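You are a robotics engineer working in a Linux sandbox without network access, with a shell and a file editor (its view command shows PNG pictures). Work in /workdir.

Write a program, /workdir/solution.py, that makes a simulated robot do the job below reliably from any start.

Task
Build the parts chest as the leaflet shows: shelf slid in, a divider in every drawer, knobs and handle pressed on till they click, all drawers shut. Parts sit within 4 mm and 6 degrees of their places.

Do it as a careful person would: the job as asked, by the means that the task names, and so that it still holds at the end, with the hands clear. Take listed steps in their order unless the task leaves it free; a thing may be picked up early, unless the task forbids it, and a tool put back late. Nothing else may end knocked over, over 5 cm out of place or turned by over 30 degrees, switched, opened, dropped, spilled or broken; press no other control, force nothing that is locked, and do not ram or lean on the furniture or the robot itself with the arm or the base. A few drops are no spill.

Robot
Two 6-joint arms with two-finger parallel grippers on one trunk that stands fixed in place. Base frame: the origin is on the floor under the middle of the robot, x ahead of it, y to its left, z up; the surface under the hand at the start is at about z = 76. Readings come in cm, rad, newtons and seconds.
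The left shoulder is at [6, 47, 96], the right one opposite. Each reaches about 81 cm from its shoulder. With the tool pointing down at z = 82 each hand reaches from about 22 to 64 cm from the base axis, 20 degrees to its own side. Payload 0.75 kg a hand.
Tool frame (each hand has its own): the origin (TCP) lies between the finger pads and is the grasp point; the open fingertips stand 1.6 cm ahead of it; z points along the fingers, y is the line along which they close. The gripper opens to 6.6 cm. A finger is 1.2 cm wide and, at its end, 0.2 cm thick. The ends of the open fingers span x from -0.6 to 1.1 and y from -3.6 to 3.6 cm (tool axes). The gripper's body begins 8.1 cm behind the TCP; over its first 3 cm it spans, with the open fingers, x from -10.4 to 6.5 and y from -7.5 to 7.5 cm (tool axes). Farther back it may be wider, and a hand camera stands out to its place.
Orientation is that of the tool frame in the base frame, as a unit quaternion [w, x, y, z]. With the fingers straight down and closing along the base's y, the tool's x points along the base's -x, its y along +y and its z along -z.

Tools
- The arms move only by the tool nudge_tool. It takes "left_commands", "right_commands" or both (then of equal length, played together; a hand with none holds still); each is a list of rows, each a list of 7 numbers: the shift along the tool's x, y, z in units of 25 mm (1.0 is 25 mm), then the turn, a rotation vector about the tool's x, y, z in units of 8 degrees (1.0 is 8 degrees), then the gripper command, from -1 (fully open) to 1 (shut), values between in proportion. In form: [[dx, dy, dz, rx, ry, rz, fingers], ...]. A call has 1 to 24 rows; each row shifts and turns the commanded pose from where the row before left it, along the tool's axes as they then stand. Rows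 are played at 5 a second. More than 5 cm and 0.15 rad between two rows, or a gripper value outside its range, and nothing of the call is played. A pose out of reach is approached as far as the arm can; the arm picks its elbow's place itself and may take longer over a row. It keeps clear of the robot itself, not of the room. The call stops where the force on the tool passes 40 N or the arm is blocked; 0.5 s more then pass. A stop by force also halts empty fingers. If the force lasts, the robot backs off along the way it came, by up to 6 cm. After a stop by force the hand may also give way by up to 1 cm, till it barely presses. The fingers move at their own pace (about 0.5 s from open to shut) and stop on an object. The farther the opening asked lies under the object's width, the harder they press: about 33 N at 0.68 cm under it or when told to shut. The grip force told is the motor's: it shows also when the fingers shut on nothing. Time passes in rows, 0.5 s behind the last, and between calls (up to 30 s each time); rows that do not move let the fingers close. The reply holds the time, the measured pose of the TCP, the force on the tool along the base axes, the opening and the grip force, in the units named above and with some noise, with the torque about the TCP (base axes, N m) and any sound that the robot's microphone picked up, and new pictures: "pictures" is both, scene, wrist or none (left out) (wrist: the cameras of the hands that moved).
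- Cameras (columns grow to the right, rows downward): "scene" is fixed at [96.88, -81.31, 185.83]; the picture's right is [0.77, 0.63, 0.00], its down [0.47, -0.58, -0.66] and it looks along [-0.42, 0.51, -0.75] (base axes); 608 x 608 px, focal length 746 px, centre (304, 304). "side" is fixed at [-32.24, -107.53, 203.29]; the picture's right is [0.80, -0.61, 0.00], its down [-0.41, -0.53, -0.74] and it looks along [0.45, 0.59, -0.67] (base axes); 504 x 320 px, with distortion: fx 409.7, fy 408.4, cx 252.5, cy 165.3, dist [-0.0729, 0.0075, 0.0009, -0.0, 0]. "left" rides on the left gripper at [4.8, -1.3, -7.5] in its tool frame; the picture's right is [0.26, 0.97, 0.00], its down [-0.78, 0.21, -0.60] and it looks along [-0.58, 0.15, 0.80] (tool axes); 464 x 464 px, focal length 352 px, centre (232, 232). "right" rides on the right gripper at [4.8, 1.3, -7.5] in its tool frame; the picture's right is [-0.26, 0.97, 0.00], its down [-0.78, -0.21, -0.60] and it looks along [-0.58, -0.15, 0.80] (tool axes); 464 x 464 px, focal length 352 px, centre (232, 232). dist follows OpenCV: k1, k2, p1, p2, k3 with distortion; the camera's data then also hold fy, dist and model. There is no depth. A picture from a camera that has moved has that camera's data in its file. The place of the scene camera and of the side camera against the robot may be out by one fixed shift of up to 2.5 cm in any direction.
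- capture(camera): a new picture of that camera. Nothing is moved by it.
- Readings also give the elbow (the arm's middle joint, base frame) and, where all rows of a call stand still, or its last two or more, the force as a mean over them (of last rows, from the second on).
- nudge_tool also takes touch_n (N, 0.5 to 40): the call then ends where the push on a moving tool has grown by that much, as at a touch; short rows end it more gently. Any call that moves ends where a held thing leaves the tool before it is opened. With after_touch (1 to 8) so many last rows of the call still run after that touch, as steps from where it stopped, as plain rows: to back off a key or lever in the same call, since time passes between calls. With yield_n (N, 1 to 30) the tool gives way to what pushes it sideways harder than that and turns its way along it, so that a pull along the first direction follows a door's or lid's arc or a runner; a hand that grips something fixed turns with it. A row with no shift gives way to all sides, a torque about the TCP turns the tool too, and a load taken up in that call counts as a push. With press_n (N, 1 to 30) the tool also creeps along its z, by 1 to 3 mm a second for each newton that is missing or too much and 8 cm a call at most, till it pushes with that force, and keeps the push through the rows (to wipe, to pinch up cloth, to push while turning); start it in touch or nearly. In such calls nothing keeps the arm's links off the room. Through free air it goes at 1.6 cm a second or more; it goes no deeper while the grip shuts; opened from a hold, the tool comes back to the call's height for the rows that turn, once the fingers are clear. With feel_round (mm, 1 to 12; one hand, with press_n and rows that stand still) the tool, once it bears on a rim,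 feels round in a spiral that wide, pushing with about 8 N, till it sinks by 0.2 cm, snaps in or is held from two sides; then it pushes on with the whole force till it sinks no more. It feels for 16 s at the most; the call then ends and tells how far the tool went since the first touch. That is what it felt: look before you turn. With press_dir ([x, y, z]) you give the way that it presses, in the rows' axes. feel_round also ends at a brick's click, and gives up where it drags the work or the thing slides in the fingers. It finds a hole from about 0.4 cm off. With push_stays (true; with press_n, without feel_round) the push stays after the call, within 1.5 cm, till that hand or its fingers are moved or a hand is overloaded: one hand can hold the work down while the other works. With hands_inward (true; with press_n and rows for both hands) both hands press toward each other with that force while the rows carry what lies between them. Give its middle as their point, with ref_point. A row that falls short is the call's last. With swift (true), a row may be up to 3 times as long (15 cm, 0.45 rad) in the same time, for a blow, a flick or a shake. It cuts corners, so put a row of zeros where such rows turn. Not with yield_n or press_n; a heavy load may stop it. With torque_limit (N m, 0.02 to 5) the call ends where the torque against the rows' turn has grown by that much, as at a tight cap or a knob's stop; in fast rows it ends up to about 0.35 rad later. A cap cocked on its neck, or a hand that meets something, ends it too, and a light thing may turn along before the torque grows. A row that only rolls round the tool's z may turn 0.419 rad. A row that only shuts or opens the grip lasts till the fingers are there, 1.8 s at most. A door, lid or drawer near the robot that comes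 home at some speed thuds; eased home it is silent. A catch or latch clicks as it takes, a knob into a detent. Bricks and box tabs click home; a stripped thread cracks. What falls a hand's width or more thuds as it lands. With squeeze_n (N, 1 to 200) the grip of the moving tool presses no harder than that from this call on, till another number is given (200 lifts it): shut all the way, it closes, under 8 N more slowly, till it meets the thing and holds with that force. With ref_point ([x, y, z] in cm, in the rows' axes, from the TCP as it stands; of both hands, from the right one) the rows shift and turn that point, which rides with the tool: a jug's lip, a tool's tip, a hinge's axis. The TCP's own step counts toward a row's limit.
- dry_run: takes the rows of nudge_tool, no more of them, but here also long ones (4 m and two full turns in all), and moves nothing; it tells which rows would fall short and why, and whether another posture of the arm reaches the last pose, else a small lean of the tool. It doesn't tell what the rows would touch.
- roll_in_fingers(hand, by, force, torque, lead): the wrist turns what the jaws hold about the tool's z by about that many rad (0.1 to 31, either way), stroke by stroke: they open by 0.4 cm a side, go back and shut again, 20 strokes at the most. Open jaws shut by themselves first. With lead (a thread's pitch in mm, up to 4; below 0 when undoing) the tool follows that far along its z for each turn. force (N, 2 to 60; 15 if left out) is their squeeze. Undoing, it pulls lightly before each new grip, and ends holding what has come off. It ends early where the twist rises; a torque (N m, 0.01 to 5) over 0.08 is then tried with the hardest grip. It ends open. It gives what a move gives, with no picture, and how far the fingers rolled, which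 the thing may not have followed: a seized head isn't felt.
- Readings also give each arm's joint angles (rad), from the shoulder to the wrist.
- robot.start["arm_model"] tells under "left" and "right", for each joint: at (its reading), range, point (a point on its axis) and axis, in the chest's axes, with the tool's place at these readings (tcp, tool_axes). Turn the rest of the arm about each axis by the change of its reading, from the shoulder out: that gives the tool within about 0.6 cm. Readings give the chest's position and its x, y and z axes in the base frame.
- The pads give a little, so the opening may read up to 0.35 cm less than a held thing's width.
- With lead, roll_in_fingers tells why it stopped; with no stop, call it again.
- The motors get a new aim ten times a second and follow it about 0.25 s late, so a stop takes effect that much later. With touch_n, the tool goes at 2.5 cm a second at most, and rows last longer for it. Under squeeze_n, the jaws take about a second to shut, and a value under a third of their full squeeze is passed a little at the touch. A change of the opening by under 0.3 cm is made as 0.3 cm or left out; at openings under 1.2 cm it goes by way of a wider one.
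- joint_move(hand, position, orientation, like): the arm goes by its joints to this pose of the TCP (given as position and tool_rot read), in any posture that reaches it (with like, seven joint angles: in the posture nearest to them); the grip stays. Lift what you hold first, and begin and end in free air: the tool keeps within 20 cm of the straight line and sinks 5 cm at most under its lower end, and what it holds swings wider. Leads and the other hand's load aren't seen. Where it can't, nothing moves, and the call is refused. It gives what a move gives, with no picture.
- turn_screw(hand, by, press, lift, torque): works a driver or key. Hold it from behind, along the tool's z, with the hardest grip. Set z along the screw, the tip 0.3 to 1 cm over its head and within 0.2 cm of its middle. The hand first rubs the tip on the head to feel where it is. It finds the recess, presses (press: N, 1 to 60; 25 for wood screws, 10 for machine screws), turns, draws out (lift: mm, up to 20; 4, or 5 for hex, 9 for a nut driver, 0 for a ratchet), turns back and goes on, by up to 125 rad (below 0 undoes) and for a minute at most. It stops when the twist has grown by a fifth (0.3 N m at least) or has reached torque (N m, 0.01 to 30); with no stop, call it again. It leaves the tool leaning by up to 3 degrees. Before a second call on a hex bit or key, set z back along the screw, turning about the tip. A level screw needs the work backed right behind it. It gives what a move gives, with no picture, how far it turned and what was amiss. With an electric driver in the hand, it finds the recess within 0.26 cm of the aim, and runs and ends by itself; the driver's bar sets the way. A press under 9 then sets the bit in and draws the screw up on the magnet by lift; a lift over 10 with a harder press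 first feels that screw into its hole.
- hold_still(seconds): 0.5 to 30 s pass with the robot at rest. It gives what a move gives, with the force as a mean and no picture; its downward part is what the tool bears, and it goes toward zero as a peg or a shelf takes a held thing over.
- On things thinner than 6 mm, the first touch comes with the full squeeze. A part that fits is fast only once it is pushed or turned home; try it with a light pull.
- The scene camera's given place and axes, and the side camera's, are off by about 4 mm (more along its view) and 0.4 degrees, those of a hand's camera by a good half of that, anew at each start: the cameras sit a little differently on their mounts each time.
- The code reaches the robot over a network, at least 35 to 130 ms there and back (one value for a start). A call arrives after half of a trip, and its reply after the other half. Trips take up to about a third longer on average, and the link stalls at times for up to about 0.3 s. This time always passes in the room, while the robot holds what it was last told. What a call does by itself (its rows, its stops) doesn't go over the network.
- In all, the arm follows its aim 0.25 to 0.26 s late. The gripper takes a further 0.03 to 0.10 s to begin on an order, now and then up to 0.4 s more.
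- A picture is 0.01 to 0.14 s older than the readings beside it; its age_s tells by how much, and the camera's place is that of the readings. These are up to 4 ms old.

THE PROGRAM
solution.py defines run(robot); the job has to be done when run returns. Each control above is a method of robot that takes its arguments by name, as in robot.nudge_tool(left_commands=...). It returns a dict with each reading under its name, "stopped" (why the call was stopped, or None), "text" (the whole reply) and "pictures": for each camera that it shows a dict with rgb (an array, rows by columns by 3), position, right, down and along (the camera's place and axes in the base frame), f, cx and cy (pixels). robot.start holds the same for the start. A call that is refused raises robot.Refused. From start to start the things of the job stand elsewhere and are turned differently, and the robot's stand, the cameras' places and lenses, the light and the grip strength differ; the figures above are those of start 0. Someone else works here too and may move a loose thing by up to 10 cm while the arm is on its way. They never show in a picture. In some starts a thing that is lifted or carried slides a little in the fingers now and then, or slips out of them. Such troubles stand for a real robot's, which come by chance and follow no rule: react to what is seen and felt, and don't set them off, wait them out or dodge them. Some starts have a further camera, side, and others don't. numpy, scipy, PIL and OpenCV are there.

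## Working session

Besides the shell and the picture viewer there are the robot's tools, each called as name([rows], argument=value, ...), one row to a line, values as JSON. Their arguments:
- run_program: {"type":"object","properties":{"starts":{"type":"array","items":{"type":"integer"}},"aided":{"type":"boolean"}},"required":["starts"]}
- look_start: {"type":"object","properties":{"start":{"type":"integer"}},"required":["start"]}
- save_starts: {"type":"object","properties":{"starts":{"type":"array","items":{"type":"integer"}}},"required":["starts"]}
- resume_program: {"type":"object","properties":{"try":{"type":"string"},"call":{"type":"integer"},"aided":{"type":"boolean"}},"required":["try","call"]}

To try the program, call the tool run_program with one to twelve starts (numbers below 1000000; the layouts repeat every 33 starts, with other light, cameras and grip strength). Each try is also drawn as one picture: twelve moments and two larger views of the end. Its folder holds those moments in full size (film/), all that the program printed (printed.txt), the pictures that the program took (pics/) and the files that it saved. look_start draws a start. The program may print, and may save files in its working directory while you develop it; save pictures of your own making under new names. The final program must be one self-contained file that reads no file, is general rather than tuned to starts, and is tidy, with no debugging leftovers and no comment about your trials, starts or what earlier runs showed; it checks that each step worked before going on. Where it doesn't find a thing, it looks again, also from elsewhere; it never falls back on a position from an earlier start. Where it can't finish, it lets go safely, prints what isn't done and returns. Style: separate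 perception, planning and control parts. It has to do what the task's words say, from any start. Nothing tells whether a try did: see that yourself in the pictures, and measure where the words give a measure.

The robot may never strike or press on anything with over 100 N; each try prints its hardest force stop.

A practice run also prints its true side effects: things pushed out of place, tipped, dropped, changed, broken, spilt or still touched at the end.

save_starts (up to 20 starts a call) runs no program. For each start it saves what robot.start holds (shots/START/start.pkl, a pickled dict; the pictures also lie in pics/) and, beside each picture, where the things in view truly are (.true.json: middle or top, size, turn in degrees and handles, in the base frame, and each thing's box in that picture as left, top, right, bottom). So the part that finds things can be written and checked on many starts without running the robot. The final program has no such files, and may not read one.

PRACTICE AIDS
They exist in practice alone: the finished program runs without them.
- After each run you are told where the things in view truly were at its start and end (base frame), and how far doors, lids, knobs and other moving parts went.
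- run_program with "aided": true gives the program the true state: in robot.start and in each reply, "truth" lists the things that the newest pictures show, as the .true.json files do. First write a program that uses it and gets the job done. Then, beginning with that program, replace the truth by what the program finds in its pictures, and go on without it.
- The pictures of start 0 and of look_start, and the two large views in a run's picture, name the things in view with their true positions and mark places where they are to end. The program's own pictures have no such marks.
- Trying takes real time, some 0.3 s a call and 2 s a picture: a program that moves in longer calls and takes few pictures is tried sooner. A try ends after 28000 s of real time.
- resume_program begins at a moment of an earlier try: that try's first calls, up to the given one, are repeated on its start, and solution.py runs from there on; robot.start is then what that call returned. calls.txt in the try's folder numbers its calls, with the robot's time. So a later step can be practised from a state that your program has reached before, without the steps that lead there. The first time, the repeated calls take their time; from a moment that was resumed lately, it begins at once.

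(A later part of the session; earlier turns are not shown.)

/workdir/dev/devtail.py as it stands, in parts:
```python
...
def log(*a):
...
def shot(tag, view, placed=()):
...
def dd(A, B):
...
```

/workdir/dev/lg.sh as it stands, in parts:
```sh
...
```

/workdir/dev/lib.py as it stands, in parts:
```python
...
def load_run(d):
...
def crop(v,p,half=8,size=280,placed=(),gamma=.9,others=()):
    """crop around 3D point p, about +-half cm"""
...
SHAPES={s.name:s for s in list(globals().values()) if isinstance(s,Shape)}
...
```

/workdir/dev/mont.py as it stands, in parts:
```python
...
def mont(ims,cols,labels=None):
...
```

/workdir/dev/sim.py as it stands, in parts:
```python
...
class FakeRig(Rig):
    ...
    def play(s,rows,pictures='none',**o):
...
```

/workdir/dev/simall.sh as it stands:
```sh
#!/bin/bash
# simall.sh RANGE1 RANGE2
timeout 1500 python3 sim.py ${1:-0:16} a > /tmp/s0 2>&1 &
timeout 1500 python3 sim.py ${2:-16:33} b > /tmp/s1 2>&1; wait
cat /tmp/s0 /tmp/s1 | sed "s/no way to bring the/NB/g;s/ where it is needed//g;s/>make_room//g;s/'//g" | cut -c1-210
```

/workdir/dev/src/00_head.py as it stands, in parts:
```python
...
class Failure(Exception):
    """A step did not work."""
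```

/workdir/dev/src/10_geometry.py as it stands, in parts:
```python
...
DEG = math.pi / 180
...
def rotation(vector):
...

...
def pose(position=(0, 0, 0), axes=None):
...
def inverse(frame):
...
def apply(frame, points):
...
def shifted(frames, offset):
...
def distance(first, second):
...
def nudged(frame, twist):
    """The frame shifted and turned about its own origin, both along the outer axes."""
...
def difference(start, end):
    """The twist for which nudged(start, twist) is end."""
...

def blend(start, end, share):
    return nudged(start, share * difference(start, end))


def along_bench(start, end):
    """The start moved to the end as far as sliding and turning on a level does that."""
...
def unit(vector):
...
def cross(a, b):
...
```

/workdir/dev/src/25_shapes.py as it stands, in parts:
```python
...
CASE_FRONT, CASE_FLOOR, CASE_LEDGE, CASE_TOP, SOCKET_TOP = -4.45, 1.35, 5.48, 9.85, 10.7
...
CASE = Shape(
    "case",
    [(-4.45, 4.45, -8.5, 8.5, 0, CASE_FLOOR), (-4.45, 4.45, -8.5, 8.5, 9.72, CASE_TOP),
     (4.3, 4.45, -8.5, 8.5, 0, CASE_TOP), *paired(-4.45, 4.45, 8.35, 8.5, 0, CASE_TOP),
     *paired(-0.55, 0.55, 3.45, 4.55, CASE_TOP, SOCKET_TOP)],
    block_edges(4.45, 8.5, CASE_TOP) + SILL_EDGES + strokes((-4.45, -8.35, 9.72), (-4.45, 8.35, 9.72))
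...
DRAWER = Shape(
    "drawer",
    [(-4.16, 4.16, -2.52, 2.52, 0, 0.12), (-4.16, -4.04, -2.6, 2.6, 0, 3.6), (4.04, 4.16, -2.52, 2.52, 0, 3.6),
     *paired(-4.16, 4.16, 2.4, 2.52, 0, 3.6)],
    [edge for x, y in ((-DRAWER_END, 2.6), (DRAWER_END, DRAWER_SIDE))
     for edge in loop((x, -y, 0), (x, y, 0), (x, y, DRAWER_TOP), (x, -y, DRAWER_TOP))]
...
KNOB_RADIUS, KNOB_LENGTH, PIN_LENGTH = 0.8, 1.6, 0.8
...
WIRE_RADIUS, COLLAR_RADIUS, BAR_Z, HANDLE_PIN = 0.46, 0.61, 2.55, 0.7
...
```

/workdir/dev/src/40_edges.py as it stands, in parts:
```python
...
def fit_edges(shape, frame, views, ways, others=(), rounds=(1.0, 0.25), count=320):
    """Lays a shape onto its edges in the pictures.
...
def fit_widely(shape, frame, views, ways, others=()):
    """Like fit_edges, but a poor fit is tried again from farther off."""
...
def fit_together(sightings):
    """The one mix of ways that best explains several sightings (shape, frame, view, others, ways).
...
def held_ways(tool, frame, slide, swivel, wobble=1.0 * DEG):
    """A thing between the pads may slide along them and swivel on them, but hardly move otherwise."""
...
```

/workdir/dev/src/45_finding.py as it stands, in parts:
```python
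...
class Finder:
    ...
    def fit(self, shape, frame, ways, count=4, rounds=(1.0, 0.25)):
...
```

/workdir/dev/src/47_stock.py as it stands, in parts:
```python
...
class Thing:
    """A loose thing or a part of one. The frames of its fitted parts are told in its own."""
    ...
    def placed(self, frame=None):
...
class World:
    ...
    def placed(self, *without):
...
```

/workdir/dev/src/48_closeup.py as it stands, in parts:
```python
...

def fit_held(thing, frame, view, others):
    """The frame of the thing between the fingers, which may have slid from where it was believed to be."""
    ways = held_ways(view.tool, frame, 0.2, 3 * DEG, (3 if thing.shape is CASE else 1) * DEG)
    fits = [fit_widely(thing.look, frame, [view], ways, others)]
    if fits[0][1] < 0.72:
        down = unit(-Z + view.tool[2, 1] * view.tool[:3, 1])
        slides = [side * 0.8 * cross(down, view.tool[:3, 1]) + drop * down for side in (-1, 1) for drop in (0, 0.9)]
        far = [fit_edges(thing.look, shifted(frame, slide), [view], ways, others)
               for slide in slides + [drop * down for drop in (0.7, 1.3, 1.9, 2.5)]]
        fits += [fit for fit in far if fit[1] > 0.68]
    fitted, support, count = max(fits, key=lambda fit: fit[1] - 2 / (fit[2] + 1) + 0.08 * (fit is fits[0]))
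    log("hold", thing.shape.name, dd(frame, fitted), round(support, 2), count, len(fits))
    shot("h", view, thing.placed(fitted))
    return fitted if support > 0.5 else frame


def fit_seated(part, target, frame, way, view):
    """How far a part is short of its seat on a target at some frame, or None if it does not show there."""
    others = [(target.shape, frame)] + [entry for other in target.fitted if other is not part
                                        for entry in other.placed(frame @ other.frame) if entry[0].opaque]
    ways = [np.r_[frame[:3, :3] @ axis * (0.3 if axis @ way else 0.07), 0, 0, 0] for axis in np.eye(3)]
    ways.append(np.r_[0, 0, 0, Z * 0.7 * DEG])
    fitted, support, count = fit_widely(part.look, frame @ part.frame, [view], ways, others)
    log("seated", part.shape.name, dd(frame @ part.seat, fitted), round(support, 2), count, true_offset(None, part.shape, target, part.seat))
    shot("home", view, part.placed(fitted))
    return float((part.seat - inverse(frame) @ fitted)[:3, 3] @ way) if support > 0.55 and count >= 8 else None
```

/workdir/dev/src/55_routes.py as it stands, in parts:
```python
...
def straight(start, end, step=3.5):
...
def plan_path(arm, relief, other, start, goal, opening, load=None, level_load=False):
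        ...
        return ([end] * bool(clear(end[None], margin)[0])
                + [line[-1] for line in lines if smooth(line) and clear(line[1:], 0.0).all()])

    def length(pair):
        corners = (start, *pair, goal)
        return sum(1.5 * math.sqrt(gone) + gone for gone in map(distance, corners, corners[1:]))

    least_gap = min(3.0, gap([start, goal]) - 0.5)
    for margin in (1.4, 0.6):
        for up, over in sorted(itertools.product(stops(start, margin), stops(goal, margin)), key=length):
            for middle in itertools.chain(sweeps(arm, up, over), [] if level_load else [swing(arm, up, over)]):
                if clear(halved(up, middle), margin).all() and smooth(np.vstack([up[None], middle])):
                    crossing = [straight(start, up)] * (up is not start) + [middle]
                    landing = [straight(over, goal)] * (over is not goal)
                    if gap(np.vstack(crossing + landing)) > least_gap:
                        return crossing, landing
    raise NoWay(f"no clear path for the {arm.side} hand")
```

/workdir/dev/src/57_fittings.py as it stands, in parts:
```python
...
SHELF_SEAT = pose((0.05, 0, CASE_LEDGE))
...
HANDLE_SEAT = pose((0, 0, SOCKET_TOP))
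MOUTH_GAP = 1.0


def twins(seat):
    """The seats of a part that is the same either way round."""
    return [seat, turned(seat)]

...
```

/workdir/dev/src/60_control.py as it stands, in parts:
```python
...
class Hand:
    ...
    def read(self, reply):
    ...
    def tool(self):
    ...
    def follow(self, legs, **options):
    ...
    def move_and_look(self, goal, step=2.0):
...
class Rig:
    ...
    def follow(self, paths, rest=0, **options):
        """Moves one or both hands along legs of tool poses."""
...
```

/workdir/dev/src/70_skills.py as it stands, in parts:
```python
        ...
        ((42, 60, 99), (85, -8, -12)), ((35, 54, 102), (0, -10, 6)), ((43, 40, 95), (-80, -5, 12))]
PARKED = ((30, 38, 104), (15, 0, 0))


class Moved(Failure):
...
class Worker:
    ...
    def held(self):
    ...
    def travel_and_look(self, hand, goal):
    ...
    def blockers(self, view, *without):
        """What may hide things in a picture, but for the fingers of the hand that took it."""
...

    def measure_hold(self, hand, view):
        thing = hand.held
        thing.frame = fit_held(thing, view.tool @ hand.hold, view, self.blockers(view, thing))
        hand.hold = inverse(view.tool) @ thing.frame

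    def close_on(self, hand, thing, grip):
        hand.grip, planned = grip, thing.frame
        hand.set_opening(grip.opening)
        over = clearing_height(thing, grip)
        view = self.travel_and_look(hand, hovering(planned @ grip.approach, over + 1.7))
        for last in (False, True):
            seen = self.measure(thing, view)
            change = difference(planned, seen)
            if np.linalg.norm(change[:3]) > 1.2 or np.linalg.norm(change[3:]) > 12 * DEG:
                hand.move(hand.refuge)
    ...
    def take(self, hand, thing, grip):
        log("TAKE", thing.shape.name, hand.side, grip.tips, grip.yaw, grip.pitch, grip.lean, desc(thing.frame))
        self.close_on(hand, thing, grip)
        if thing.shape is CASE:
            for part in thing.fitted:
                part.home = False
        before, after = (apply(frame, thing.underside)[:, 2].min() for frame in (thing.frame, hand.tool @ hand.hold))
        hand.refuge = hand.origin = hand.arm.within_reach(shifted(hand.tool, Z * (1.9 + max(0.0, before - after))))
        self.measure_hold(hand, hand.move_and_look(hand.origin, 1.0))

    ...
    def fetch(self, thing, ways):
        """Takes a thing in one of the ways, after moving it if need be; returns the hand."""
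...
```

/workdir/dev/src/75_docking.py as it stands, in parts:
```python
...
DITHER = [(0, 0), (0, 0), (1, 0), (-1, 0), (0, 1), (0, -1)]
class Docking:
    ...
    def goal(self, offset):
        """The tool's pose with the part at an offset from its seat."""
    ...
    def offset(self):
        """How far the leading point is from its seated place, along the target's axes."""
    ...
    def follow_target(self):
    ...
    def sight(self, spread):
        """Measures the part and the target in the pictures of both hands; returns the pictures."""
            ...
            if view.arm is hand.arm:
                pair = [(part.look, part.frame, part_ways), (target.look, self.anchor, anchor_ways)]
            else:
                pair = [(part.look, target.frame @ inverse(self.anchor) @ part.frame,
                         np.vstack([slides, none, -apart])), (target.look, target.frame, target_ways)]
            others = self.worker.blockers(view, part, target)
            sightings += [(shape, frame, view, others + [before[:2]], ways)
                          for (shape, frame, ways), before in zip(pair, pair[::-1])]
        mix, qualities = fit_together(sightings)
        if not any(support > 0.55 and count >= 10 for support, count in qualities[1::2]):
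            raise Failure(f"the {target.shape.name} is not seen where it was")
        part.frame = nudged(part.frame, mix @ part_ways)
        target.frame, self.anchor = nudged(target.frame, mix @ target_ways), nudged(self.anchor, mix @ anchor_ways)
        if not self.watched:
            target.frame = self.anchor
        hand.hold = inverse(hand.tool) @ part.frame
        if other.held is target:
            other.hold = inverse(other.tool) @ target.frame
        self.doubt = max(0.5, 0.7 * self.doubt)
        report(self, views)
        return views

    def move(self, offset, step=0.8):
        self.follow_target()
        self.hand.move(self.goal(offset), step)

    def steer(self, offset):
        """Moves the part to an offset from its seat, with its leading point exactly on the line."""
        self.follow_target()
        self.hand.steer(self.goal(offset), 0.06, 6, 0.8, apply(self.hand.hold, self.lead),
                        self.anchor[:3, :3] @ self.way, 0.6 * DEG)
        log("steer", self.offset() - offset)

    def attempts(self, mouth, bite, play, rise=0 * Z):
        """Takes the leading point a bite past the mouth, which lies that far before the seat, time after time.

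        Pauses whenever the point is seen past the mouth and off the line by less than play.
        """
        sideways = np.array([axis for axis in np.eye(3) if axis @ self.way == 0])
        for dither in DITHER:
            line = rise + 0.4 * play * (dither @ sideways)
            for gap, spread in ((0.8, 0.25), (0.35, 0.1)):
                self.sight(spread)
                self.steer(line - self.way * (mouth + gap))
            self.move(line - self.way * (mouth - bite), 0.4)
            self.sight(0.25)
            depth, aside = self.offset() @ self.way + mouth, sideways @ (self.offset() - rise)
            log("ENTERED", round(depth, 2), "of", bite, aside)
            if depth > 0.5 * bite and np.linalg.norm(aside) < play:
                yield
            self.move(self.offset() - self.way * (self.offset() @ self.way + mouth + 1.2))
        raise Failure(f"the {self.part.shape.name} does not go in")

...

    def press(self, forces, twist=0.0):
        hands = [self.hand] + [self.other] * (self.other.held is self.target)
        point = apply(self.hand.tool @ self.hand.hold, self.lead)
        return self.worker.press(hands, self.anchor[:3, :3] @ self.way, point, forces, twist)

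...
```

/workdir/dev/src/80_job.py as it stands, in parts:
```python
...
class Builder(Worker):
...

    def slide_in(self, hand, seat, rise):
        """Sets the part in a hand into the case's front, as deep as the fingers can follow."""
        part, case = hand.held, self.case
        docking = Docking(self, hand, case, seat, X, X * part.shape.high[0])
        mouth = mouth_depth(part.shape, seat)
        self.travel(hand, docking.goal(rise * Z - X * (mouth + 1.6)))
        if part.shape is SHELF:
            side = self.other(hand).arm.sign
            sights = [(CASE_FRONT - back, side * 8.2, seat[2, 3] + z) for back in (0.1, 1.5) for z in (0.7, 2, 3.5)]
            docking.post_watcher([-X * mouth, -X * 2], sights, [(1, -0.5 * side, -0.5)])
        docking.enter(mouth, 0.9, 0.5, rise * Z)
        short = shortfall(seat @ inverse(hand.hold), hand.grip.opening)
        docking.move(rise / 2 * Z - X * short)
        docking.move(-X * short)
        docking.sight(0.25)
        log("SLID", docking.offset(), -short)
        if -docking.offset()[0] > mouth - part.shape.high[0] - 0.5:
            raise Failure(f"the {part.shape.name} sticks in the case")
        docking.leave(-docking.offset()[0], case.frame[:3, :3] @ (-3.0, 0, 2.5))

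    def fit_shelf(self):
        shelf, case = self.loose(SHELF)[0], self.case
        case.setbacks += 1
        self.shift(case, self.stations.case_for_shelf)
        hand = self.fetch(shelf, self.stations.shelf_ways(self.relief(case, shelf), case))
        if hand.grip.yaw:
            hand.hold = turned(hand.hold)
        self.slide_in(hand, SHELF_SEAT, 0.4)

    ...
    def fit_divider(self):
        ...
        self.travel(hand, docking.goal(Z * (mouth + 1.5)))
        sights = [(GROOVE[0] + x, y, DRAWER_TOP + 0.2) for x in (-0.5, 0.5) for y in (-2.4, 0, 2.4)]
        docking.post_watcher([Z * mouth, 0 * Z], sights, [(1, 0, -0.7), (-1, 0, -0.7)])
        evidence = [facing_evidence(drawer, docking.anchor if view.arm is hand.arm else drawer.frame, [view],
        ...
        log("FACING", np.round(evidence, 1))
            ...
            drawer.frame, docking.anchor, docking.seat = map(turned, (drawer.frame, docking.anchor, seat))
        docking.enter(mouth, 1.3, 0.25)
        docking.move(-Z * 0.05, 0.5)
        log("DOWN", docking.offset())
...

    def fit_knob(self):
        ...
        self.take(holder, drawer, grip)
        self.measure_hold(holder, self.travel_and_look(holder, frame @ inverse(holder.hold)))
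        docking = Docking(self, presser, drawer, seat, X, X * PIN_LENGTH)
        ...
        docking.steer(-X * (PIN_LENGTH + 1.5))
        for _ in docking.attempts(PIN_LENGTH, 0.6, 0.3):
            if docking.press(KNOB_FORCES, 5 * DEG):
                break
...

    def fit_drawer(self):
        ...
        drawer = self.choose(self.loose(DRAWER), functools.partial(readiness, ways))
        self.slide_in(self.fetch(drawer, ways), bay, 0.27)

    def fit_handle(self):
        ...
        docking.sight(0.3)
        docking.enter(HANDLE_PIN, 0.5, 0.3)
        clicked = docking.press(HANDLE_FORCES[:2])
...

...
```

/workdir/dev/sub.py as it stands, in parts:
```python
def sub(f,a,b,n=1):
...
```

View /workdir/v/a.png

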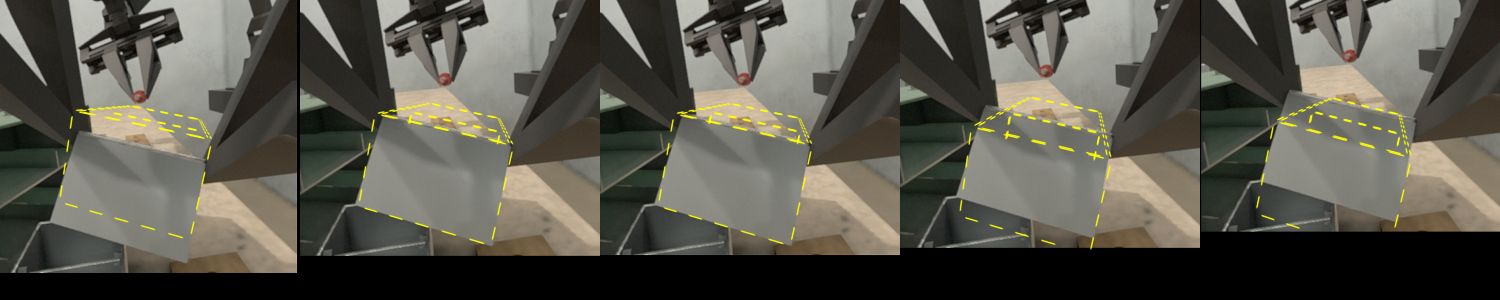

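```bash
cd /workdir/runs; cat 022_*/log.txt | grep sighting | python3 -c "
import sys,re,collections,numpy as np
d=collections.defaultdict(list)
for l in sys.stdin:
    w=l.split(); d[w[2],w[3]].append((float(w[-2]),int(w[-1])))
for k,v in sorted(d.items()):
    v=np.array(v); print(k,len(v),np.percentile(v[:,0],[0,2,10,50]).round(2),np.percentile(v[:,1],[0,10,50]), (v[:,0]<.5).sum())
"; cd /workdir/dev; W=220 ./lg.sh 022_start15 1000 1400 2 | grep -v "measure\|hold\|closed" | head -60
```

```text
('case', 'left') 71 [0.74 0.83 0.88 0.95] [65. 71. 84.] 0
('case', 'right') 24 [0. 0. 0. 0.] [0. 0. 0.] 13
('divider', 'left') 150 [0.83 0.86 0.93 1.  ] [22. 24. 24.] 0
('divider', 'right') 150 [0.71 0.75 0.8  0.9 ] [12. 15. 18.] 0
('drawer', 'left') 411 [0.48 0.63 0.82 0.88] [23. 57. 81.] 2
('drawer', 'right') 364 [0.45 0.83 0.87 0.93] [29. 38. 45.] 2
('knob', 'left') 214 [0. 0. 0. 0.] [0. 0. 0.] 214
('knob', 'right') 214 [0.88 0.89 0.93 0.97] [27. 28. 30.] 0
('shelf', 'left') 24 [0.68 0.7  0.84 0.92] [22.  31.9 48.5] 0
('shelf', 'right') 24 [0.82 0.82 0.83 0.88] [23.  23.  25.5] 0
1001 ENTERED 0.27 of 0.9 [-0.21 -0.21]
1002 FAILURE the drawer does not go in fit_drawer>slide_in>enter>attempts cpu57 w881
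1004 PUT drawer [59.2 18. 76. -60 0]
1032 = fitting a drawer cpu59 w916
1032 TAKE case left [0 4. 9.9] 90 0 0.0 [48.27 6.29 76.06 19.07 0.6]
1044 PUT case [47.2 60 76. -30 0]
1049 = pushing a shelf home cpu60 w928
1049 PUSH HOME shelf left 0 36 0.0 0.0
1051 seated shelf [-0.95 0.01 0.07 0 0 -0.88] 0.91 52 [-0.94 -0.05 0.02]
1057 PUSH HOME shelf left 0 36 0.0 0.0
1058 seated shelf [-0.04 -0.06 0.09 0 0 0.14] 0.9 54 [0 -0.09 0.02]
1058 = fitting a drawer cpu60 w934
1058 TAKE drawer left [-2.6 0 1.4] 0 25 0.0 [43.26 42.32 76. 90.81 0]
1087 ENTERED 1.01 of 0.9 [-0.04 0.06]
1090 SLID [-2.88 0.03 -0.11] -2.93
1092 = pushing a drawer home cpu62 w959
1092 PUSH HOME drawer left 0 36 0.0 0.53
1093 seated drawer [-2.95 0 0.33 0.01 -0.01 0.66] 0.89 96 [-2.58 0 0.1]
1098 PUSH HOME drawer left 0 36 0.0 0.46
1099 seated drawer [-0.38 -0.02 0.23 0 0 -0.2] 0.83 70 [-0.04 0.07 0.1]
1103 PUSH HOME drawer left 0 36 0.0 0.55
1104 seated drawer [-0.37 0 0.24 0 0 -0.01] 0.84 69 [-0.1 0.03 0.1]
1108 PUSH HOME drawer left 0 36 0.0 0.66
1109 seated drawer [-0.33 -0.01 0.21 0 0 -0.27] 0.83 70 [-0.06 -0.01 0.1]
1114 PUSH HOME drawer left 0 36 0.0 0.75
1115 seated drawer [-0.34 0.01 0.22 0 0 0.25] 0.82 69 [-0.03 -0.01 0.1]
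1119 FAILURE the drawer does not go home push_home cpu63 w973
1144 = pushing a drawer home cpu64 w1000
1144 PUSH HOME drawer left 0 36 0.0 1.08
1145 seated drawer [-0.38 -0.01 0.23 0.01 0 0.34] 0.83 70 [-0.13 0.03 0.1]
1150 PUSH HOME drawer left 0 36 0.0 1.03
1151 seated drawer [-0.33 0.04 0.22 0.01 -0.01 0.66] 0.83 69 [-0.01 0.01 0.1]
1157 PUSH HOME drawer left 0 36 0.0 1.24
1158 seated drawer [-0.37 0.02 0.24 0.01 -0.01 0.6] 0.83 69 [-0.11 0.04 0.1]
1164 PUSH HOME drawer left 0 36 0.0 1.45
1165 seated drawer [-0.39 0.01 0.2 0 0 -0.06] 0.81 69 [0.02 0.04 0.1]
1170 PUSH HOME drawer left 0 36 0.0 1.84
1171 seated drawer [-0.38 0 0.21 0 0 -0.03] 0.8 69 [-0.05 -0.02 0.1]
1177 FAILURE the drawer does not go home push_home cpu65 w1017
1202 = pushing a drawer home cpu66 w1044
1202 PUSH HOME drawer left 0 36 0.0 2.32
1203 seated drawer [-0.35 0.07 0.2 0.01 -0.01 0.93] 0.83 69 [0.04 0.03 0.1]
1209 PUSH HOME drawer left 0 36 0.0 2.32
1210 seated drawer [-0.38 0.01 0.21 0 0 0] 0.81 69 [-0.05 0.05 0.1]
1217 PUSH HOME drawer left 0 36 0.0 2.65
1218 seated drawer [-0.4 -0.03 0.21 0 0 -0.19] 0.82 70 [-0.05 0.07 0.1]
1224 PUSH HOME drawer left 0 36 0.0 2.81
1225 seated drawer [-0.38 0 0.21 0 0 0] 0.83 69 [-0.05 0.09 0.1]
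1230 PUSH HOME drawer left 0 36 0.0 3.15
1231 seated drawer [-0.37 -0.02 0.2 0 0 -0.15] 0.83 69 [-0.03 0.02 0.1]
1239 FAILURE the drawer does not go home push_home cpu67 w1060
1266 = pushing a drawer home cpu69 w1089
1266 FAILURE no way to push the drawer home push_home cpu69 w1089
1290 = pushing a drawer home cpu70 w1115
1290 FAILURE no way to push the drawer home push_home cpu70 w1115
1314 = pushing a drawer home cpu71 w1140
1314 FAILURE no way to push the drawer home push_home cpu71 w1140
1338 = pushing a drawer home cpu73 w1164
1338 FAILURE no way to push the drawer home push_home cpu73 w1164
```

```bash
cd /workdir/dev; python3 - <<'E'
from sub import sub
s=open('src/48_closeup.py').read()
a=s.index('def fit_held'); b=s.index('def fit_seated')
s=s[:a]+'''def slid_frames(thing, frame, tool):
    """Where a thing may be that has slid far between the pads, or has also swivelled under its weight."""
    axis, pads = tool[:3, 1], apply(tool, Z * 0.8)
    down = unit(axis[2] * axis - Z)
    aside = [shifted(frame, side * 0.8 * cross(down, axis) + drop * down) for side in (-1, 1) for drop in (0, 0.9)]
    lower = [shifted(frame, drop * down) for drop in (0.7, 1.3, 1.9, 2.5)]
    droop = np.sign(cross(apply(frame, thing.shape.middle) - pads, -Z) @ axis) * 16 * DEG
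    return aside + lower + [pose(pads, rotation(droop * axis)) @ shifted(low, -pads) for low in lower]


def fit_held(thing, frame, view, others):
    """The frame of the thing between the fingers, which may have slid from a frame; None if it does not show."""
    ways = held_ways(view.tool, frame, 0.2, 3 * DEG, (3 if thing.shape is CASE else 1) * DEG)
    fits = [fit_widely(thing.look, frame, [view], ways, others)]
    if fits[0][1] < 0.68:
        far = [fit_edges(thing.look, start, [view], ways, others) for start in slid_frames(thing, frame, view.tool)]
        fits += [fit for fit in far if fit[1] > 0.68]
    fitted, support, count = max(fits, key=lambda fit: fit[1] - 2 / (fit[2] + 1) + 0.08 * (fit is fits[0]))
    log("hold", thing.shape.name, dd(frame, fitted), round(support, 2), count, len(fits))
    shot("h", view, thing.placed(fitted))
    return fitted if support > 0.5 else None


'''+s[b:]
open('src/48_closeup.py','w').write(s)
sub('src/70_skills.py','''    def measure_hold(self, hand, view):
        thing = hand.held
        thing.frame = fit_held(thing, view.tool @ hand.hold, view, self.blockers(view, thing))
        hand.hold = inverse(view.tool) @ thing.frame
''','''    def measure_hold(self, hand, view):
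        """Finds the thing between the fingers anew, and tells whether it shows there."""
        thing = hand.held
        frame = fit_held(thing, view.tool @ hand.hold, view, self.blockers(view, thing))
        if frame is not None:
            thing.frame, hand.hold = frame, inverse(view.tool) @ frame
        return frame is not None

    def check_hold(self, hand, view):
        """A drawer that has slid to the very fingertips has to be put down and taken again."""
        seen = self.measure_hold(hand, view)
        if hand.held.shape is DRAWER and not (seen and distance(inverse(hand.hold), hand.grip.pose) < MOST_SLIDE):
            raise Failure("the drawer has slid in the fingers")
''')
sub('src/70_skills.py','''        self.measure_hold(hand, hand.move_and_look(hand.origin, 1.0))''','''        self.check_hold(hand, hand.move_and_look(hand.origin, 1.0))''')
sub('src/70_skills.py','''PARKED = ((30, 38, 104), (15, 0, 0))
''','''PARKED = ((30, 38, 104), (15, 0, 0))
MOST_SLIDE = 1.3
''')
sub('src/80_job.py','''        self.measure_hold(holder, self.travel_and_look(holder, frame''','''        self.check_hold(holder, self.travel_and_look(holder, frame''')
sub('src/75_docking.py','''        mix, qualities = fit_together(sightings)
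''','''        mix, qualities = fit_together(sightings)
        for view, pair in zip(views, zip(qualities[::2], qualities[1::2])):
            holder = hand if view.arm is hand.arm else other
            support, count = pair[holder is other]
            if holder.held and support < 0.5 and count >= 12:
                self.worker.measure_hold(holder, view)
                raise Failure(f"the {holder.held.shape.name} has slid in the fingers")
''')
sub('src/55_routes.py','''    for margin in (1.4, 0.6):''','''    for margin in (1.4, 0.6) if load is None else (2.4, 1.4, 0.6):''')
sub('src/10_geometry.py','''def blend(start, end, share):
    return nudged(start, share * difference(start, end))


''','')
E
python3 t_hold.py 022_start10 022_start27 2>&1 | awk '$NF>1' | cut -c1-200; grep -n "blend" *.py src/* | head
```

```text
022_start10 932 drawer old [-0.63, -0.02, 0.88] [0.61, 39.0] new [  0.7   -0.08  -2.57  -1.09 -18.51   0.62] 0.92 65 4
022_start10 961 drawer old [-0.03, -0.01, -1.09] [0.56, 27.0] new [-0.03 -0.04 -2.78  0.67 -1.29  0.21] 0.91 77 5
022_start27 293 drawer old [0.38, -0.07, -2.07] [0.57, 95.0] new [ 0.13  0.03 -2.2   0.58 -0.38 -0.34] 0.79 76 4
022_start27 393 handle old [0.1, 0.02, 0.2] [0.68, 25.0] new [-0.59  0.04 -0.36  0.5   3.81 -0.76] 0.79 31 3
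```

```bash
cd /workdir/dev; cat sim.py; W=220 ./lg.sh 022_start10 1170 1330 3 | grep -v "measure\|hold\|closed\|sighting\|trust" | head -70
```

```text
"""ideal kinematic run of the job's planning on cached worlds: sim.py RANGE [picname]"""
from t_plan import *
import traceback
LOG=[]; RNG=np.random.default_rng(int(os.environ.get("SEED",0)))
G=lib.__dict__
G.update(log=lambda *a:LOG.append(' '.join(map(str,a))),print=lambda *a:None)
class FakeRobot:
    def __init__(s,n): s.start=start_of(n)
class FakeRig(Rig):
    calls=0
    def play(s,rows,pictures='none',**o):
        s.calls+=1
        for h in rows:
            h.motors=h.aim-h.push-h.lead; h.opening=max((1-h.fingers)/2*6.6,h.grip.width if h.grip and h.fingers>.9 else 0)
            if h.push.any() and abs(h.push*STIFFNESS).max()>600: s.clicks+=1
        return dict(stopped=None,pictures={},text='')
    def views(s,r): return [None]
    def look(s,*h): return [None]
class Fake(Builder):
    def survey(s):
        for h in s.free_hands: h.move(stop_pose(h,PARKED)); h.refuge=None
        if len(s.world.blind) and s.world.all(CASE)[0].parts(SHELF):
            k=Thing(KNOB); k.frame=pose((*s.world.blind.mean(0),76.8)); s.world.things.append(k); s.world.blind=np.zeros((0,2))
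    def measure(s,t,v):
        t.frame=nudged(t.frame,RNG.normal(size=6)*(.12,.12,0,0,0,.008)); return t.frame
    def measure_hold(s,hand,view):
        hand.hold=shifted(hand.hold,RNG.normal(size=3)*(.15,0,.1)); hand.held.frame=hand.tool@hand.hold
    def blockers(s,*a): return []
def sight(s,spread):
    s.follow_target(); s.part.frame=s.hand.tool@s.hand.hold; return []
Docking.sight=sight
G['fit_seated']=lambda part,*a:distance(part.frame,part.seat)-.01
_pp=plan_path
def pp(arm,relief,other,start,goal,opening,load=None,level_load=False):
    try: return _pp(arm,relief,other,start,goal,opening,load,level_load)
    except NoWay:
        def info(T):
            c=[m for m in (1.4,.6,0,-.5) if relief.clears_hand(T[None],opening,max(m,0),m)[0] and (load is None or relief.clears(T[None],load,max(m,0),floor=min(m,.8))[0])]
            return f'p{T[:3,3].round(0)} z{T[:3,2].round(1)} q{arm.solve(T).round(1)} clear{c[:1]} gap{gap_between(body_balls(arm,T,opening),other):.0f}'
        LOG.append(f'NOPATH {arm.side} load{load is not None} o{opening:.1f}\nNOPATH  '+info(start)+'\nNOPATH  '+info(goal))
        pickle.dump((arm,relief,other,start,goal,opening,load,level_load),open(f'/workdir/v/np{CUR[0]}_{sum(l.startswith("NOPATH") for l in LOG)}.pkl','wb')) if 0 else None
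        raise
G['plan_path']=pp; CUR=[0]
def run(d):
    LOG.clear(); n=int(d.split('start')[-1]); w,arms=world_of(d)
    rig=FakeRig(FakeRobot(n))
    for k,h in rig.hands.items(): h.arm.set_calibration(arms[k].calibration)
    b=Fake(rig); b.world=b.stations.world=w; t=time.process_time()
    try: b.build(); res=f'left {len(b.undone())}' if b.undone() else 'ok'
    except Exception as e: res=f'{type(e).__name__} {e} @'+where(); LOG.append(traceback.format_exc())
    takes=[l.split()[1] for l in LOG if l.startswith('TAKE')]
    F=collections.Counter(l[8:] for l in LOG if l.startswith('FAILURE'))
    sys.stdout.write(f"{n} {' '.join(k[:3]+str(takes.count(k)) for k in dict.fromkeys(takes))} {time.process_time()-t:.0f}s {rig.calls} {res} room{sum(l.startswith('MAKE') for l in LOG)} {'{nowatch}' if sum(l.startswith('WATCH') for l in LOG)<8 else ''} {dict(F) or ''}\n"); sys.stdout.flush()
    open(f'/workdir/v/sim{n}.txt','w').write('\n'.join(LOG)); pickle.dump([(s.name,F) for s,F in w.placed()],open(f'/workdir/v/simw{n}.pkl','wb'))
    return w
if __name__=='__main__':
    ns=list(eval('np.r_['+sys.argv[1]+']')); ws=[run(d) for d in dirs(ns)]
    cv2.imwrite(f'../v/{sys.argv[2] if len(sys.argv)>2 else "a"}.png',mont([rimg(w) for w in ws],4,ns))
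1170 at grip [-0.04 -0.13 -0.05 0.12 -0.28 0.13]
1172 MEET [44.55 8. 80.5 75. 0] [0 0 0 -45. 0 0]
1173 TAKE drawer left [2.6 0 1.4] 180 42 0.0 [53.87 57.88 76. 120.14 0]
1182 PUT knob [59.55 -38. 76.8 -30 0]
1210 confirm leaflet [0 0.01 0 -0.01 0 0.01] 0.89 91
1210 confirm case [0.01 0.01 0 0 0 0.11] 0.93 556
1210 confirm long strip [0 -0.01 0 0 0 0] 0.96 219
1210 confirm rack [-0.03 0 0 0 0 -0.06] 0.87 244
1210 confirm short strip [-0.01 0.01 0 0 0 -0.04] 0.99 151
1210 confirm rest [0.02 -0.04 0 0 0 0.14] 0.89 115
1210 confirm drawer [0 0.01 0 0 0 -0.14] 0.87 335
1210 confirm drawer [0.02 -0.03 0 0 0 -0.39] 0.92 354
1210 confirm drawer [0 0.03 0 0 0 -0.07] 0.91 456
1210 confirm drawer [-0.01 -0.01 0 0 0 -0.65] 0.89 423
1210 confirm drawer [0.04 -0.04 0 0 0 0.03] 0.87 417
1210 confirm knob [-0.09 0 0 0 0 0.04] 0.98 90
1210 confirm handle [0 0.01 0.02 0.71 0 -0.04] 0.87 140
1210 found drawer [53.22 56.7 76. 107.13 0] [0.01 1.4 0 0 0 -12.87]
1212 = fitting a knob cpu70 w1092
1212 TAKE knob right [-0.95 0 -0.41] 0 22 0.0 [59.74 -38.01 76.8 -29.79 0]
1221 at grip [0.01 0.01 -0.13 0.05 -0.18 -0.03]
1223 MEET [44.55 8. 80.5 75. 0] [0 0 0 -45. 0 0]
1224 TAKE drawer left [2.6 0 1.4] 180 42 0.0 [53.22 56.7 76. 107.13 0]
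1233 PUT knob [59.55 -38. 76.8 -30 0]
1261 confirm leaflet [-0.04 0 -0.02 0.02 0 -0.06] 0.91 90
1261 confirm case [-0.01 0 0 0 0 -0.06] 0.94 556
1261 confirm long strip [0 -0.03 0 0 0 0.02] 0.96 220
1261 confirm rack [0.03 0 0 0 0 0.03] 0.83 252
1261 confirm short strip [-0.02 0 0 0 0 0.28] 1.0 152
1261 confirm rest [-0.01 0 0 0 0 0.01] 0.89 117
1261 confirm drawer [0 -0.03 0 0 0 0.13] 0.87 335
1261 confirm drawer [-0.03 0 0 0 0 0.07] 0.92 358
1261 confirm drawer [0 0 0 0 0 -0.03] 0.91 455
1261 confirm drawer [0 0 0 0 0 0] 0.93 419
1261 confirm drawer [-0.15 -0.02 0 0 0 -0.24] 0.85 352
1261 confirm knob [-0.13 0.02 0 0 0 -0.08] 0.96 91
1261 confirm handle [0 -0.01 -0.03 -0.84 0 0.05] 0.87 140
1261 found drawer [52.77 56.97 76. 97.08 0] [1.04 0.74 0 0 0 -11.3]
1263 = fitting a knob cpu74 w1137
1263 TAKE knob right [-0.84 0 -0.28] 0 40 0.0 [59.93 -37.32 76.8 -28.35 0]
1273 at grip [-0.07 0.09 -0.02 0.01 -0.11 0.25]
1275 PUT knob [57.55 -42. 76.8 60 0]
1281 TAKE knob right [-0.95 0 -0.41] 0 22 0.0 [57.5 -41.64 76.8 60.63 0]
1286 at grip [0.01 0.09 -0.03 -0.07 0.07 0.12]
1288 MEET [44.55 8. 80.5 75. 0] [0 0 0 -45. 0 0]
1291 TAKE drawer left [2.6 0 1.4] 180 42 0.0 [52.77 56.97 76. 97.08 0]
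1302 at grip [0.06 -0.05 0.03 0.01 0.08 -0.14]
1307 SIGHT knob lead [-4.16 -0.57 0.06] rot [-1.71 -0.64 -0.23] ERR [-29.65 3.13 6.86]
1311 steer [-0.01 -0.03 0.12]
1312 SIGHT knob lead [-2.45 0.01 0.18] rot [-0.15 0.44 -0.34] ERR [-27.84 -4.83 7.01]
1313 steer [0.01 0.02 -0.02]
1314 SIGHT knob lead [-1.61 0.03 -0.01] rot [0.28 -0.05 -0.35] ERR [-26.98 -4.79 6.85]
1316 steer [-0.05 -0.02 0.04]
1318 SIGHT knob lead [-0.27 0.05 0.03] rot [0.03 -0.57 -0.07] ERR [-25.64 -4.84 6.78]
1318 ENTERED 0.53 of 0.6 [0.05 0.03]
1319 PUSH 5 [43.06 3.09 83.6] [-3.6 -13.1 2.] []
1320 PUSH 10 [43.12 3.2 83.6] [-3.4 -10.4 0.2] []
1321 PUSH 14 [43.17 3.19 83.6] [-4. -16.3 0.7] []
1322 PUSH 17 [43.27 3.17 83.66] [-5.1 -19.7 1.2] ['heard: snap']
1323 PUSH 0 [43.11 3.23 83.55] [2.3 2.6 0.3] []
1326 PUT drawer [51.55 54. 76. 90 0]
```

```bash
cd /workdir/dev; W=200 ./lg.sh 022_start27 384 400 2; cat > /tmp/t.py <<'E'
import sys; sys.path.insert(0,'/workdir/dev')
from lib import *
D,arms,V=load_run('/workdir/runs/022_start27')
H={V['h'][k].call:(V['h'][k],pl) for t,k,pl in D['fits'] if t=='h'}
ks=[k for k in H if 385<k<397]; print(ks)
ims=[]
for k in ks:
    v,pl=H[k]; t=Thing(SHAPES[pl[0][0]]); frame=pl[0][1]
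    ways = held_ways(v.tool, frame, 0.2, 3 * DEG)
    fits=[fit_widely(t.look,frame,[v],ways)]+[fit_edges(t.look,s,[v],ways) for s in slid_frames(t,frame,v.tool)]
    fits=[fits[0]]+sorted(fits[1:],key=lambda f:-f[1])[:3]
    for f,s,c in fits:
        print(k,np.round(difference(np.eye(4),inverse(frame)@f)*[1,1,1,57,57,57],2),round(s,2),c)
        ims.append(crop(v,apply(frame,t.shape.middle),5,330,t.placed(f),.7,[]))
cv2.imwrite('/workdir/v/a.png',mont(ims,4))
E
python3 /tmp/t.py
```

```text
385 measure handle [55.24 4.96 76.52 88.36 93.72] [-0.11 0.32 -0.26 -0.89 -0.21 0.42] 0.81 32
392 closed 1.04
393 hold handle [0.1 0.02 0.2 0.8 -1.69 -0.51] 0.68 25 6
393 PUT handle [48.25 25.45 76.62 90 93.5]
394 hold handle [-0.27 0 -0.24 0.62 -2.04 -0.18] 0.85 27 1
398 measure handle [48.16 25.45 76.49 118.12 92.73] [-0.12 -0.01 0.11 -0.71 0.76 -1.47] 0.86 38
398 TAKE drawer left [-2.6 0 1.4] 0 25 0.0 [59.04 15.21 76. 22.85 0]
399 measure drawer [59.13 15.19 76.07 23.23 0.04] [0.07 -0.05 0.07 0.01 -0.04 0.38] 0.98 73
[393, 394]
393 [ 0.01  0.   -0.01  0.01 -0.58 -0.01] 0.67 25
393 [-0.27 -0.01 -0.36  0.    1.23 -0.52] 0.81 27
393 [-0.47 -0.01 -0.36 -0.3  -0.95 -0.97] 0.65 28
393 [-0.87  0.03 -0.59 -0.14  0.89 -1.18] 0.65 30
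394 [-0.03  0.01 -0.05  0.32 -0.7  -0.49] 0.88 27
394 [-0.41  0.02 -0.21 -0.38  2.58  0.24] 0.86 28
394 [-0.68  0.02 -0.31  0.07  5.84 -0.02] 0.82 30
394 [  0.1    0.02  -0.27   0.1  -11.88  -0.54] 0.78 28
```

View /workdir/v/a.png

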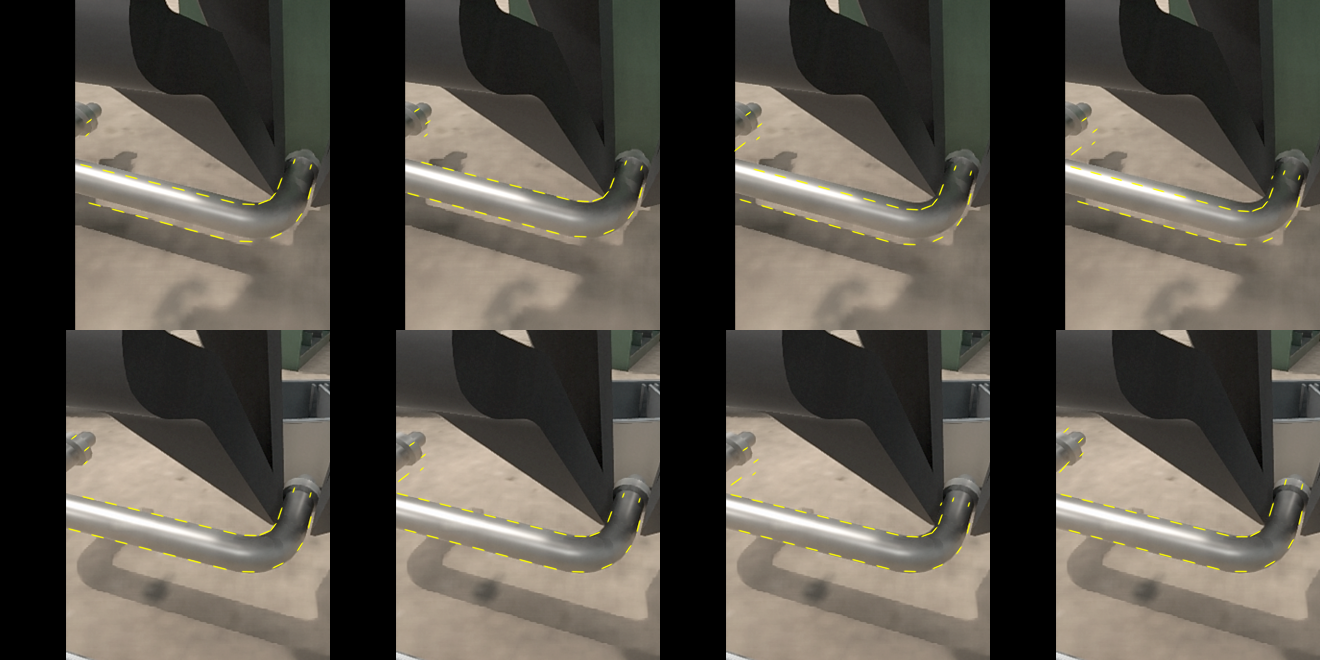

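```bash
cd /workdir/dev; python3 - <<'E'
from sub import sub
s=open('src/75_docking.py').read()
a=s.index('    def move(self, offset'); b=s.index('    def steer(self')
s=s[:a]+'''    def move(self, *offsets, step=0.8):
        self.follow_target()
        goals = [self.goal(offset) for offset in offsets]
        self.hand.follow([straight(start, end, step) for start, end in zip([self.hand.tool] + goals, goals)])

'''+s[b:]
a=s.index('    def attempts(self'); b=s.index('    def press(self')
s=s[:a]+'''    def attempts(self, mouth, entry, play):
        """Takes the leading point into the mouth, which lies that far before the seat, time after time.

        entry lists the points of its way in, told from the mouth. Pauses whenever the leading point is seen
        well past the mouth and off its way by less than play.
        """
        sideways = np.array([axis for axis in np.eye(3) if axis @ self.way == 0])
        entry, door = np.array(entry, float), -mouth * self.way
        for dither in DITHER:
            line = door + 0.4 * play * (dither @ sideways)
            for gap, spread in ((0.8, 0.25), (0.35, 0.1)):
                self.sight(spread)
                self.steer(line + sideways @ entry[0] @ sideways - gap * self.way)
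            self.move(*line + entry, step=0.4)
            self.sight(0.25)
            depth, aside = (self.offset() - door) @ self.way, sideways @ (self.offset() - entry[-1])
            log("ENTERED", round(depth, 2), "of", entry[-1] @ self.way, aside)
            if depth > 0.5 * entry[-1] @ self.way and np.linalg.norm(aside) < play:
                yield
            self.move(self.offset() - self.way * ((self.offset() - door) @ self.way + 1.2))
        raise Failure(f"the {self.part.shape.name} does not go in")

    def enter(self, mouth, entry, play):
        next(self.attempts(mouth, entry, play))

'''+s[b:]
open('src/75_docking.py','w').write(s)
f='src/80_job.py'
sub(f,'def slide_in(self, hand, seat, rise):','def slide_in(self, hand, seat, entry):')
sub(f,'docking.goal(rise * Z - X * (mouth + 1.6))','docking.goal(entry[0][2] * Z - X * (mouth + 1.6))')
sub(f,'docking.enter(mouth, 0.9, 0.5, rise * Z)','docking.enter(mouth, entry, 0.5)')
sub(f,'''        docking.move(rise / 2 * Z - X * short)
        docking.move(-X * short)
''','''        docking.move(entry[-1][2] / 2 * Z - X * short, -X * short)
''')
sub(f,'self.slide_in(hand, SHELF_SEAT, 0.4)','self.slide_in(hand, SHELF_SEAT, SHELF_ENTRY)')
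sub(f,'docking.enter(mouth, 1.3, 0.25)','docking.enter(mouth, [-1.3 * Z], 0.25)')
sub(f,'docking.move(-Z * 0.05, 0.5)','docking.move(-Z * 0.05, step=0.5)')
sub(f,'docking.attempts(PIN_LENGTH, 0.6, 0.3)','docking.attempts(PIN_LENGTH, [0.6 * X], 0.3)')
sub(f,'self.slide_in(self.fetch(drawer, ways), bay, 0.27)','self.slide_in(self.fetch(drawer, ways), bay, UPPER_ENTRY if bay[2, 3] > CASE_LEDGE else LOWER_ENTRY)')
sub(f,'docking.enter(HANDLE_PIN, 0.5, 0.3)','docking.enter(HANDLE_PIN, [-0.5 * Z], 0.3)')
sub('src/57_fittings.py','''MOUTH_GAP = 1.0
''','''MOUTH_GAP = 1.0

# The ways of a part's back into the case's mouth. Below the shelf a drawer has to duck under the ledges.
SHELF_ENTRY, UPPER_ENTRY = [(0.9, 0, 0.4)], [(0.9, 0, 0.24)]
LOWER_ENTRY = [(0.3, 0, 0.3), (0.45, 0, -0.18), (1.1, 0, -0.08)]
''')
sub('sim.py','''hand.held.frame=hand.tool@hand.hold
    def blockers''','''hand.held.frame=hand.tool@hand.hold; return True
    def blockers''')
E
python3 build.py devtail.py e11.py; timeout 570 ./simall.sh 0:8 8:16
```

```text
0 cas2 she1 dra24 div6 kno7 han2 34s 658 ok room0  
1 she1 dra25 div6 kno9 cas1 han1 30s 671 ok room1  
2 she1 dra24 div6 kno10 cas3 han1 31s 689 ok room1  
3 cas3 she1 dra25 div6 kno10 han1 36s 704 ok room0  
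4 cas2 she1 dra24 div6 kno9 han2 30s 671 ok room0  
5 she1 dra27 div6 kno10 cas1 han2 30s 709 ok room1  
6 cas3 she1 dra24 div6 kno8 han1 30s 664 ok room0  
7 she1 dra24 div6 kno10 cas1 han1 26s 665 ok room0  
8 cas3 she2 kno11 dra24 div6 han1 38s 713 ok room1  
9  35s 26 left 21 room7 {nowatch} {NB drawer fit_shelf>shift>shift>plan_room: 7}
10 cas3 she1 dra24 div6 kno9 han2 34s 695 ok room0  
11 she1 dra24 div6 kno10 cas1 han1 28s 676 ok room0  
12 she1 han2 dra25 div6 kno9 cas1 31s 682 ok room1  
13 dra27 cas2 she1 kno8 div6 han1 37s 693 ok room2  
14 she1 dra18 div5 16s 271 left 15 room0 {nowatch} {no clear path for the left hand fit_divider>shift>carry>take>close_on>travel_and_look>travel>go>pp>plan_path: 7}
15 she1 dra24 div6 kno10 cas1 han2 30s 685 ok room0  
```

```bash
cd /workdir/dev; cat simv.py; grep -v "^ \|steer\|ENTERED\|PUSH \|at grip\|closed" ../v/sim9.txt | head -8 | cut -c1-200; grep -A3 -B6 -m1 NOPATH ../v/sim14.txt | cut -c1-220; python3 simv.py 9 14 2>&1 | tail -3
```

```text
from t_plan import *
ns=list(eval('np.r_['+sys.argv[1]+']')); ims=[]
for n,d in zip(ns,dirs(ns)):
    w,_=world_of(d)
    if len(sys.argv)<4:
        w.things=[]
        for s,F in pickle.load(open(f'../v/simw{n}.pkl','rb')): w.things.append(Thing(SHAPES[s])); w.things[-1].frame=F
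    ims.append(rimg(w,.75))
cv2.imwrite('../v/a.png',mont(ims,int(sys.argv[2]),ns))
===== fitting a shelf
MAKE ROOM for case drawer
FAILURE no way to bring the drawer where it is needed fit_shelf>shift>make_room>shift>make_room>plan_room
===== fitting a shelf
MAKE ROOM for case drawer
FAILURE no way to bring the drawer where it is needed fit_shelf>shift>make_room>shift>make_room>plan_room
===== fitting a shelf
MAKE ROOM for case drawer
===== fitting a divider
TAKE drawer left [-2.6  0.   1.4] 0 42 0.0 [ 47.86 -13.94  76.   -59.52   0.  ]
at grip [-0.  0.  0.  0. -0.  0.]
closed 5.1
PUT drawer [51.55 18.   76.   60.    0.  ]
TAKE drawer left [0.5 0.  1.4] 0 20 0.0 [ 67.45  33.67  76.   -30.86   0.  ]
NOPATH left loadFalse o6.2
NOPATH  p[49. 14. 82.] z[ 0.3  0.6 -0.7] q[-0.9  1.   0.8  0.7  1.6 -2. ] clear[0] gap33
NOPATH  p[67. 34. 84.] z[ 0.3 -0.2 -0.9] q[-0.2  0.9  0.9 -0.1  1.   0.4] clear[0] gap67
FAILURE no clear path for the left hand fit_divider>shift>carry>take>close_on>travel_and_look>travel>go>pp>plan_path
```

```bash
cd /workdir/dev; python3 simv.py 9,14 2; cat t_plan.py | head -50
```

```text
from lib import *
import lib
def world_of(d,redo=False):
    f=d+'/world.pkl'
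    if redo or not os.path.exists(f):
        D,arms,V=load_run(d); w=World(); take_stock(w,V['tour'][:24])
        pickle.dump(([(s.name,T) for s,T in w.placed()],w.edge,w.clutter,{k:a.calibration for k,a in arms.items()},w.blind),open(f,'wb'))
    T,e,c,cal,b=pickle.load(open(f,'rb'))
    arms={k:Arm(k,start_of(int(d.split('start')[-1]))) for k in SIDES}
    for k in arms: arms[k].set_calibration(cal[k])
    w=World(); w.edge,w.clutter=e,c
    for n,F in T: w.things.append(Thing(SHAPES[n])); w.things[-1].frame=F
    if any(map(w.lacking,PARTS)): w.blind=b
    return w,arms
def rimg(w,k=.62):
    R=Relief(w)
    im=cv2.applyColorMap(np.clip(np.sqrt(R.heights)*60,0,255).astype(np.uint8),cv2.COLORMAP_JET); im[:,:int((w.edge-26)/.2)]=0
    for sh,F in w.placed():
        if sh in (DRAWER,CASE): cv2.circle(im,tuple(int(c) for c in R.cells(apply(F,(-4.3,0,0)))),3,(255,255,255),-1)
    return cv2.resize(np.ascontiguousarray(im.transpose(1,0,2)[::-1,::-1][20:-30,60:-50]),None,fx=k,fy=k,interpolation=cv2.INTER_AREA)
def dirs(ns):
    have={int(d.split('start')[-1])%33:d for d in sorted(glob.glob('/workdir/runs/0*_start*'),reverse=True) if os.path.exists(d+'/world.pkl')}
    return [have[n] for n in ns if n in have]
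```

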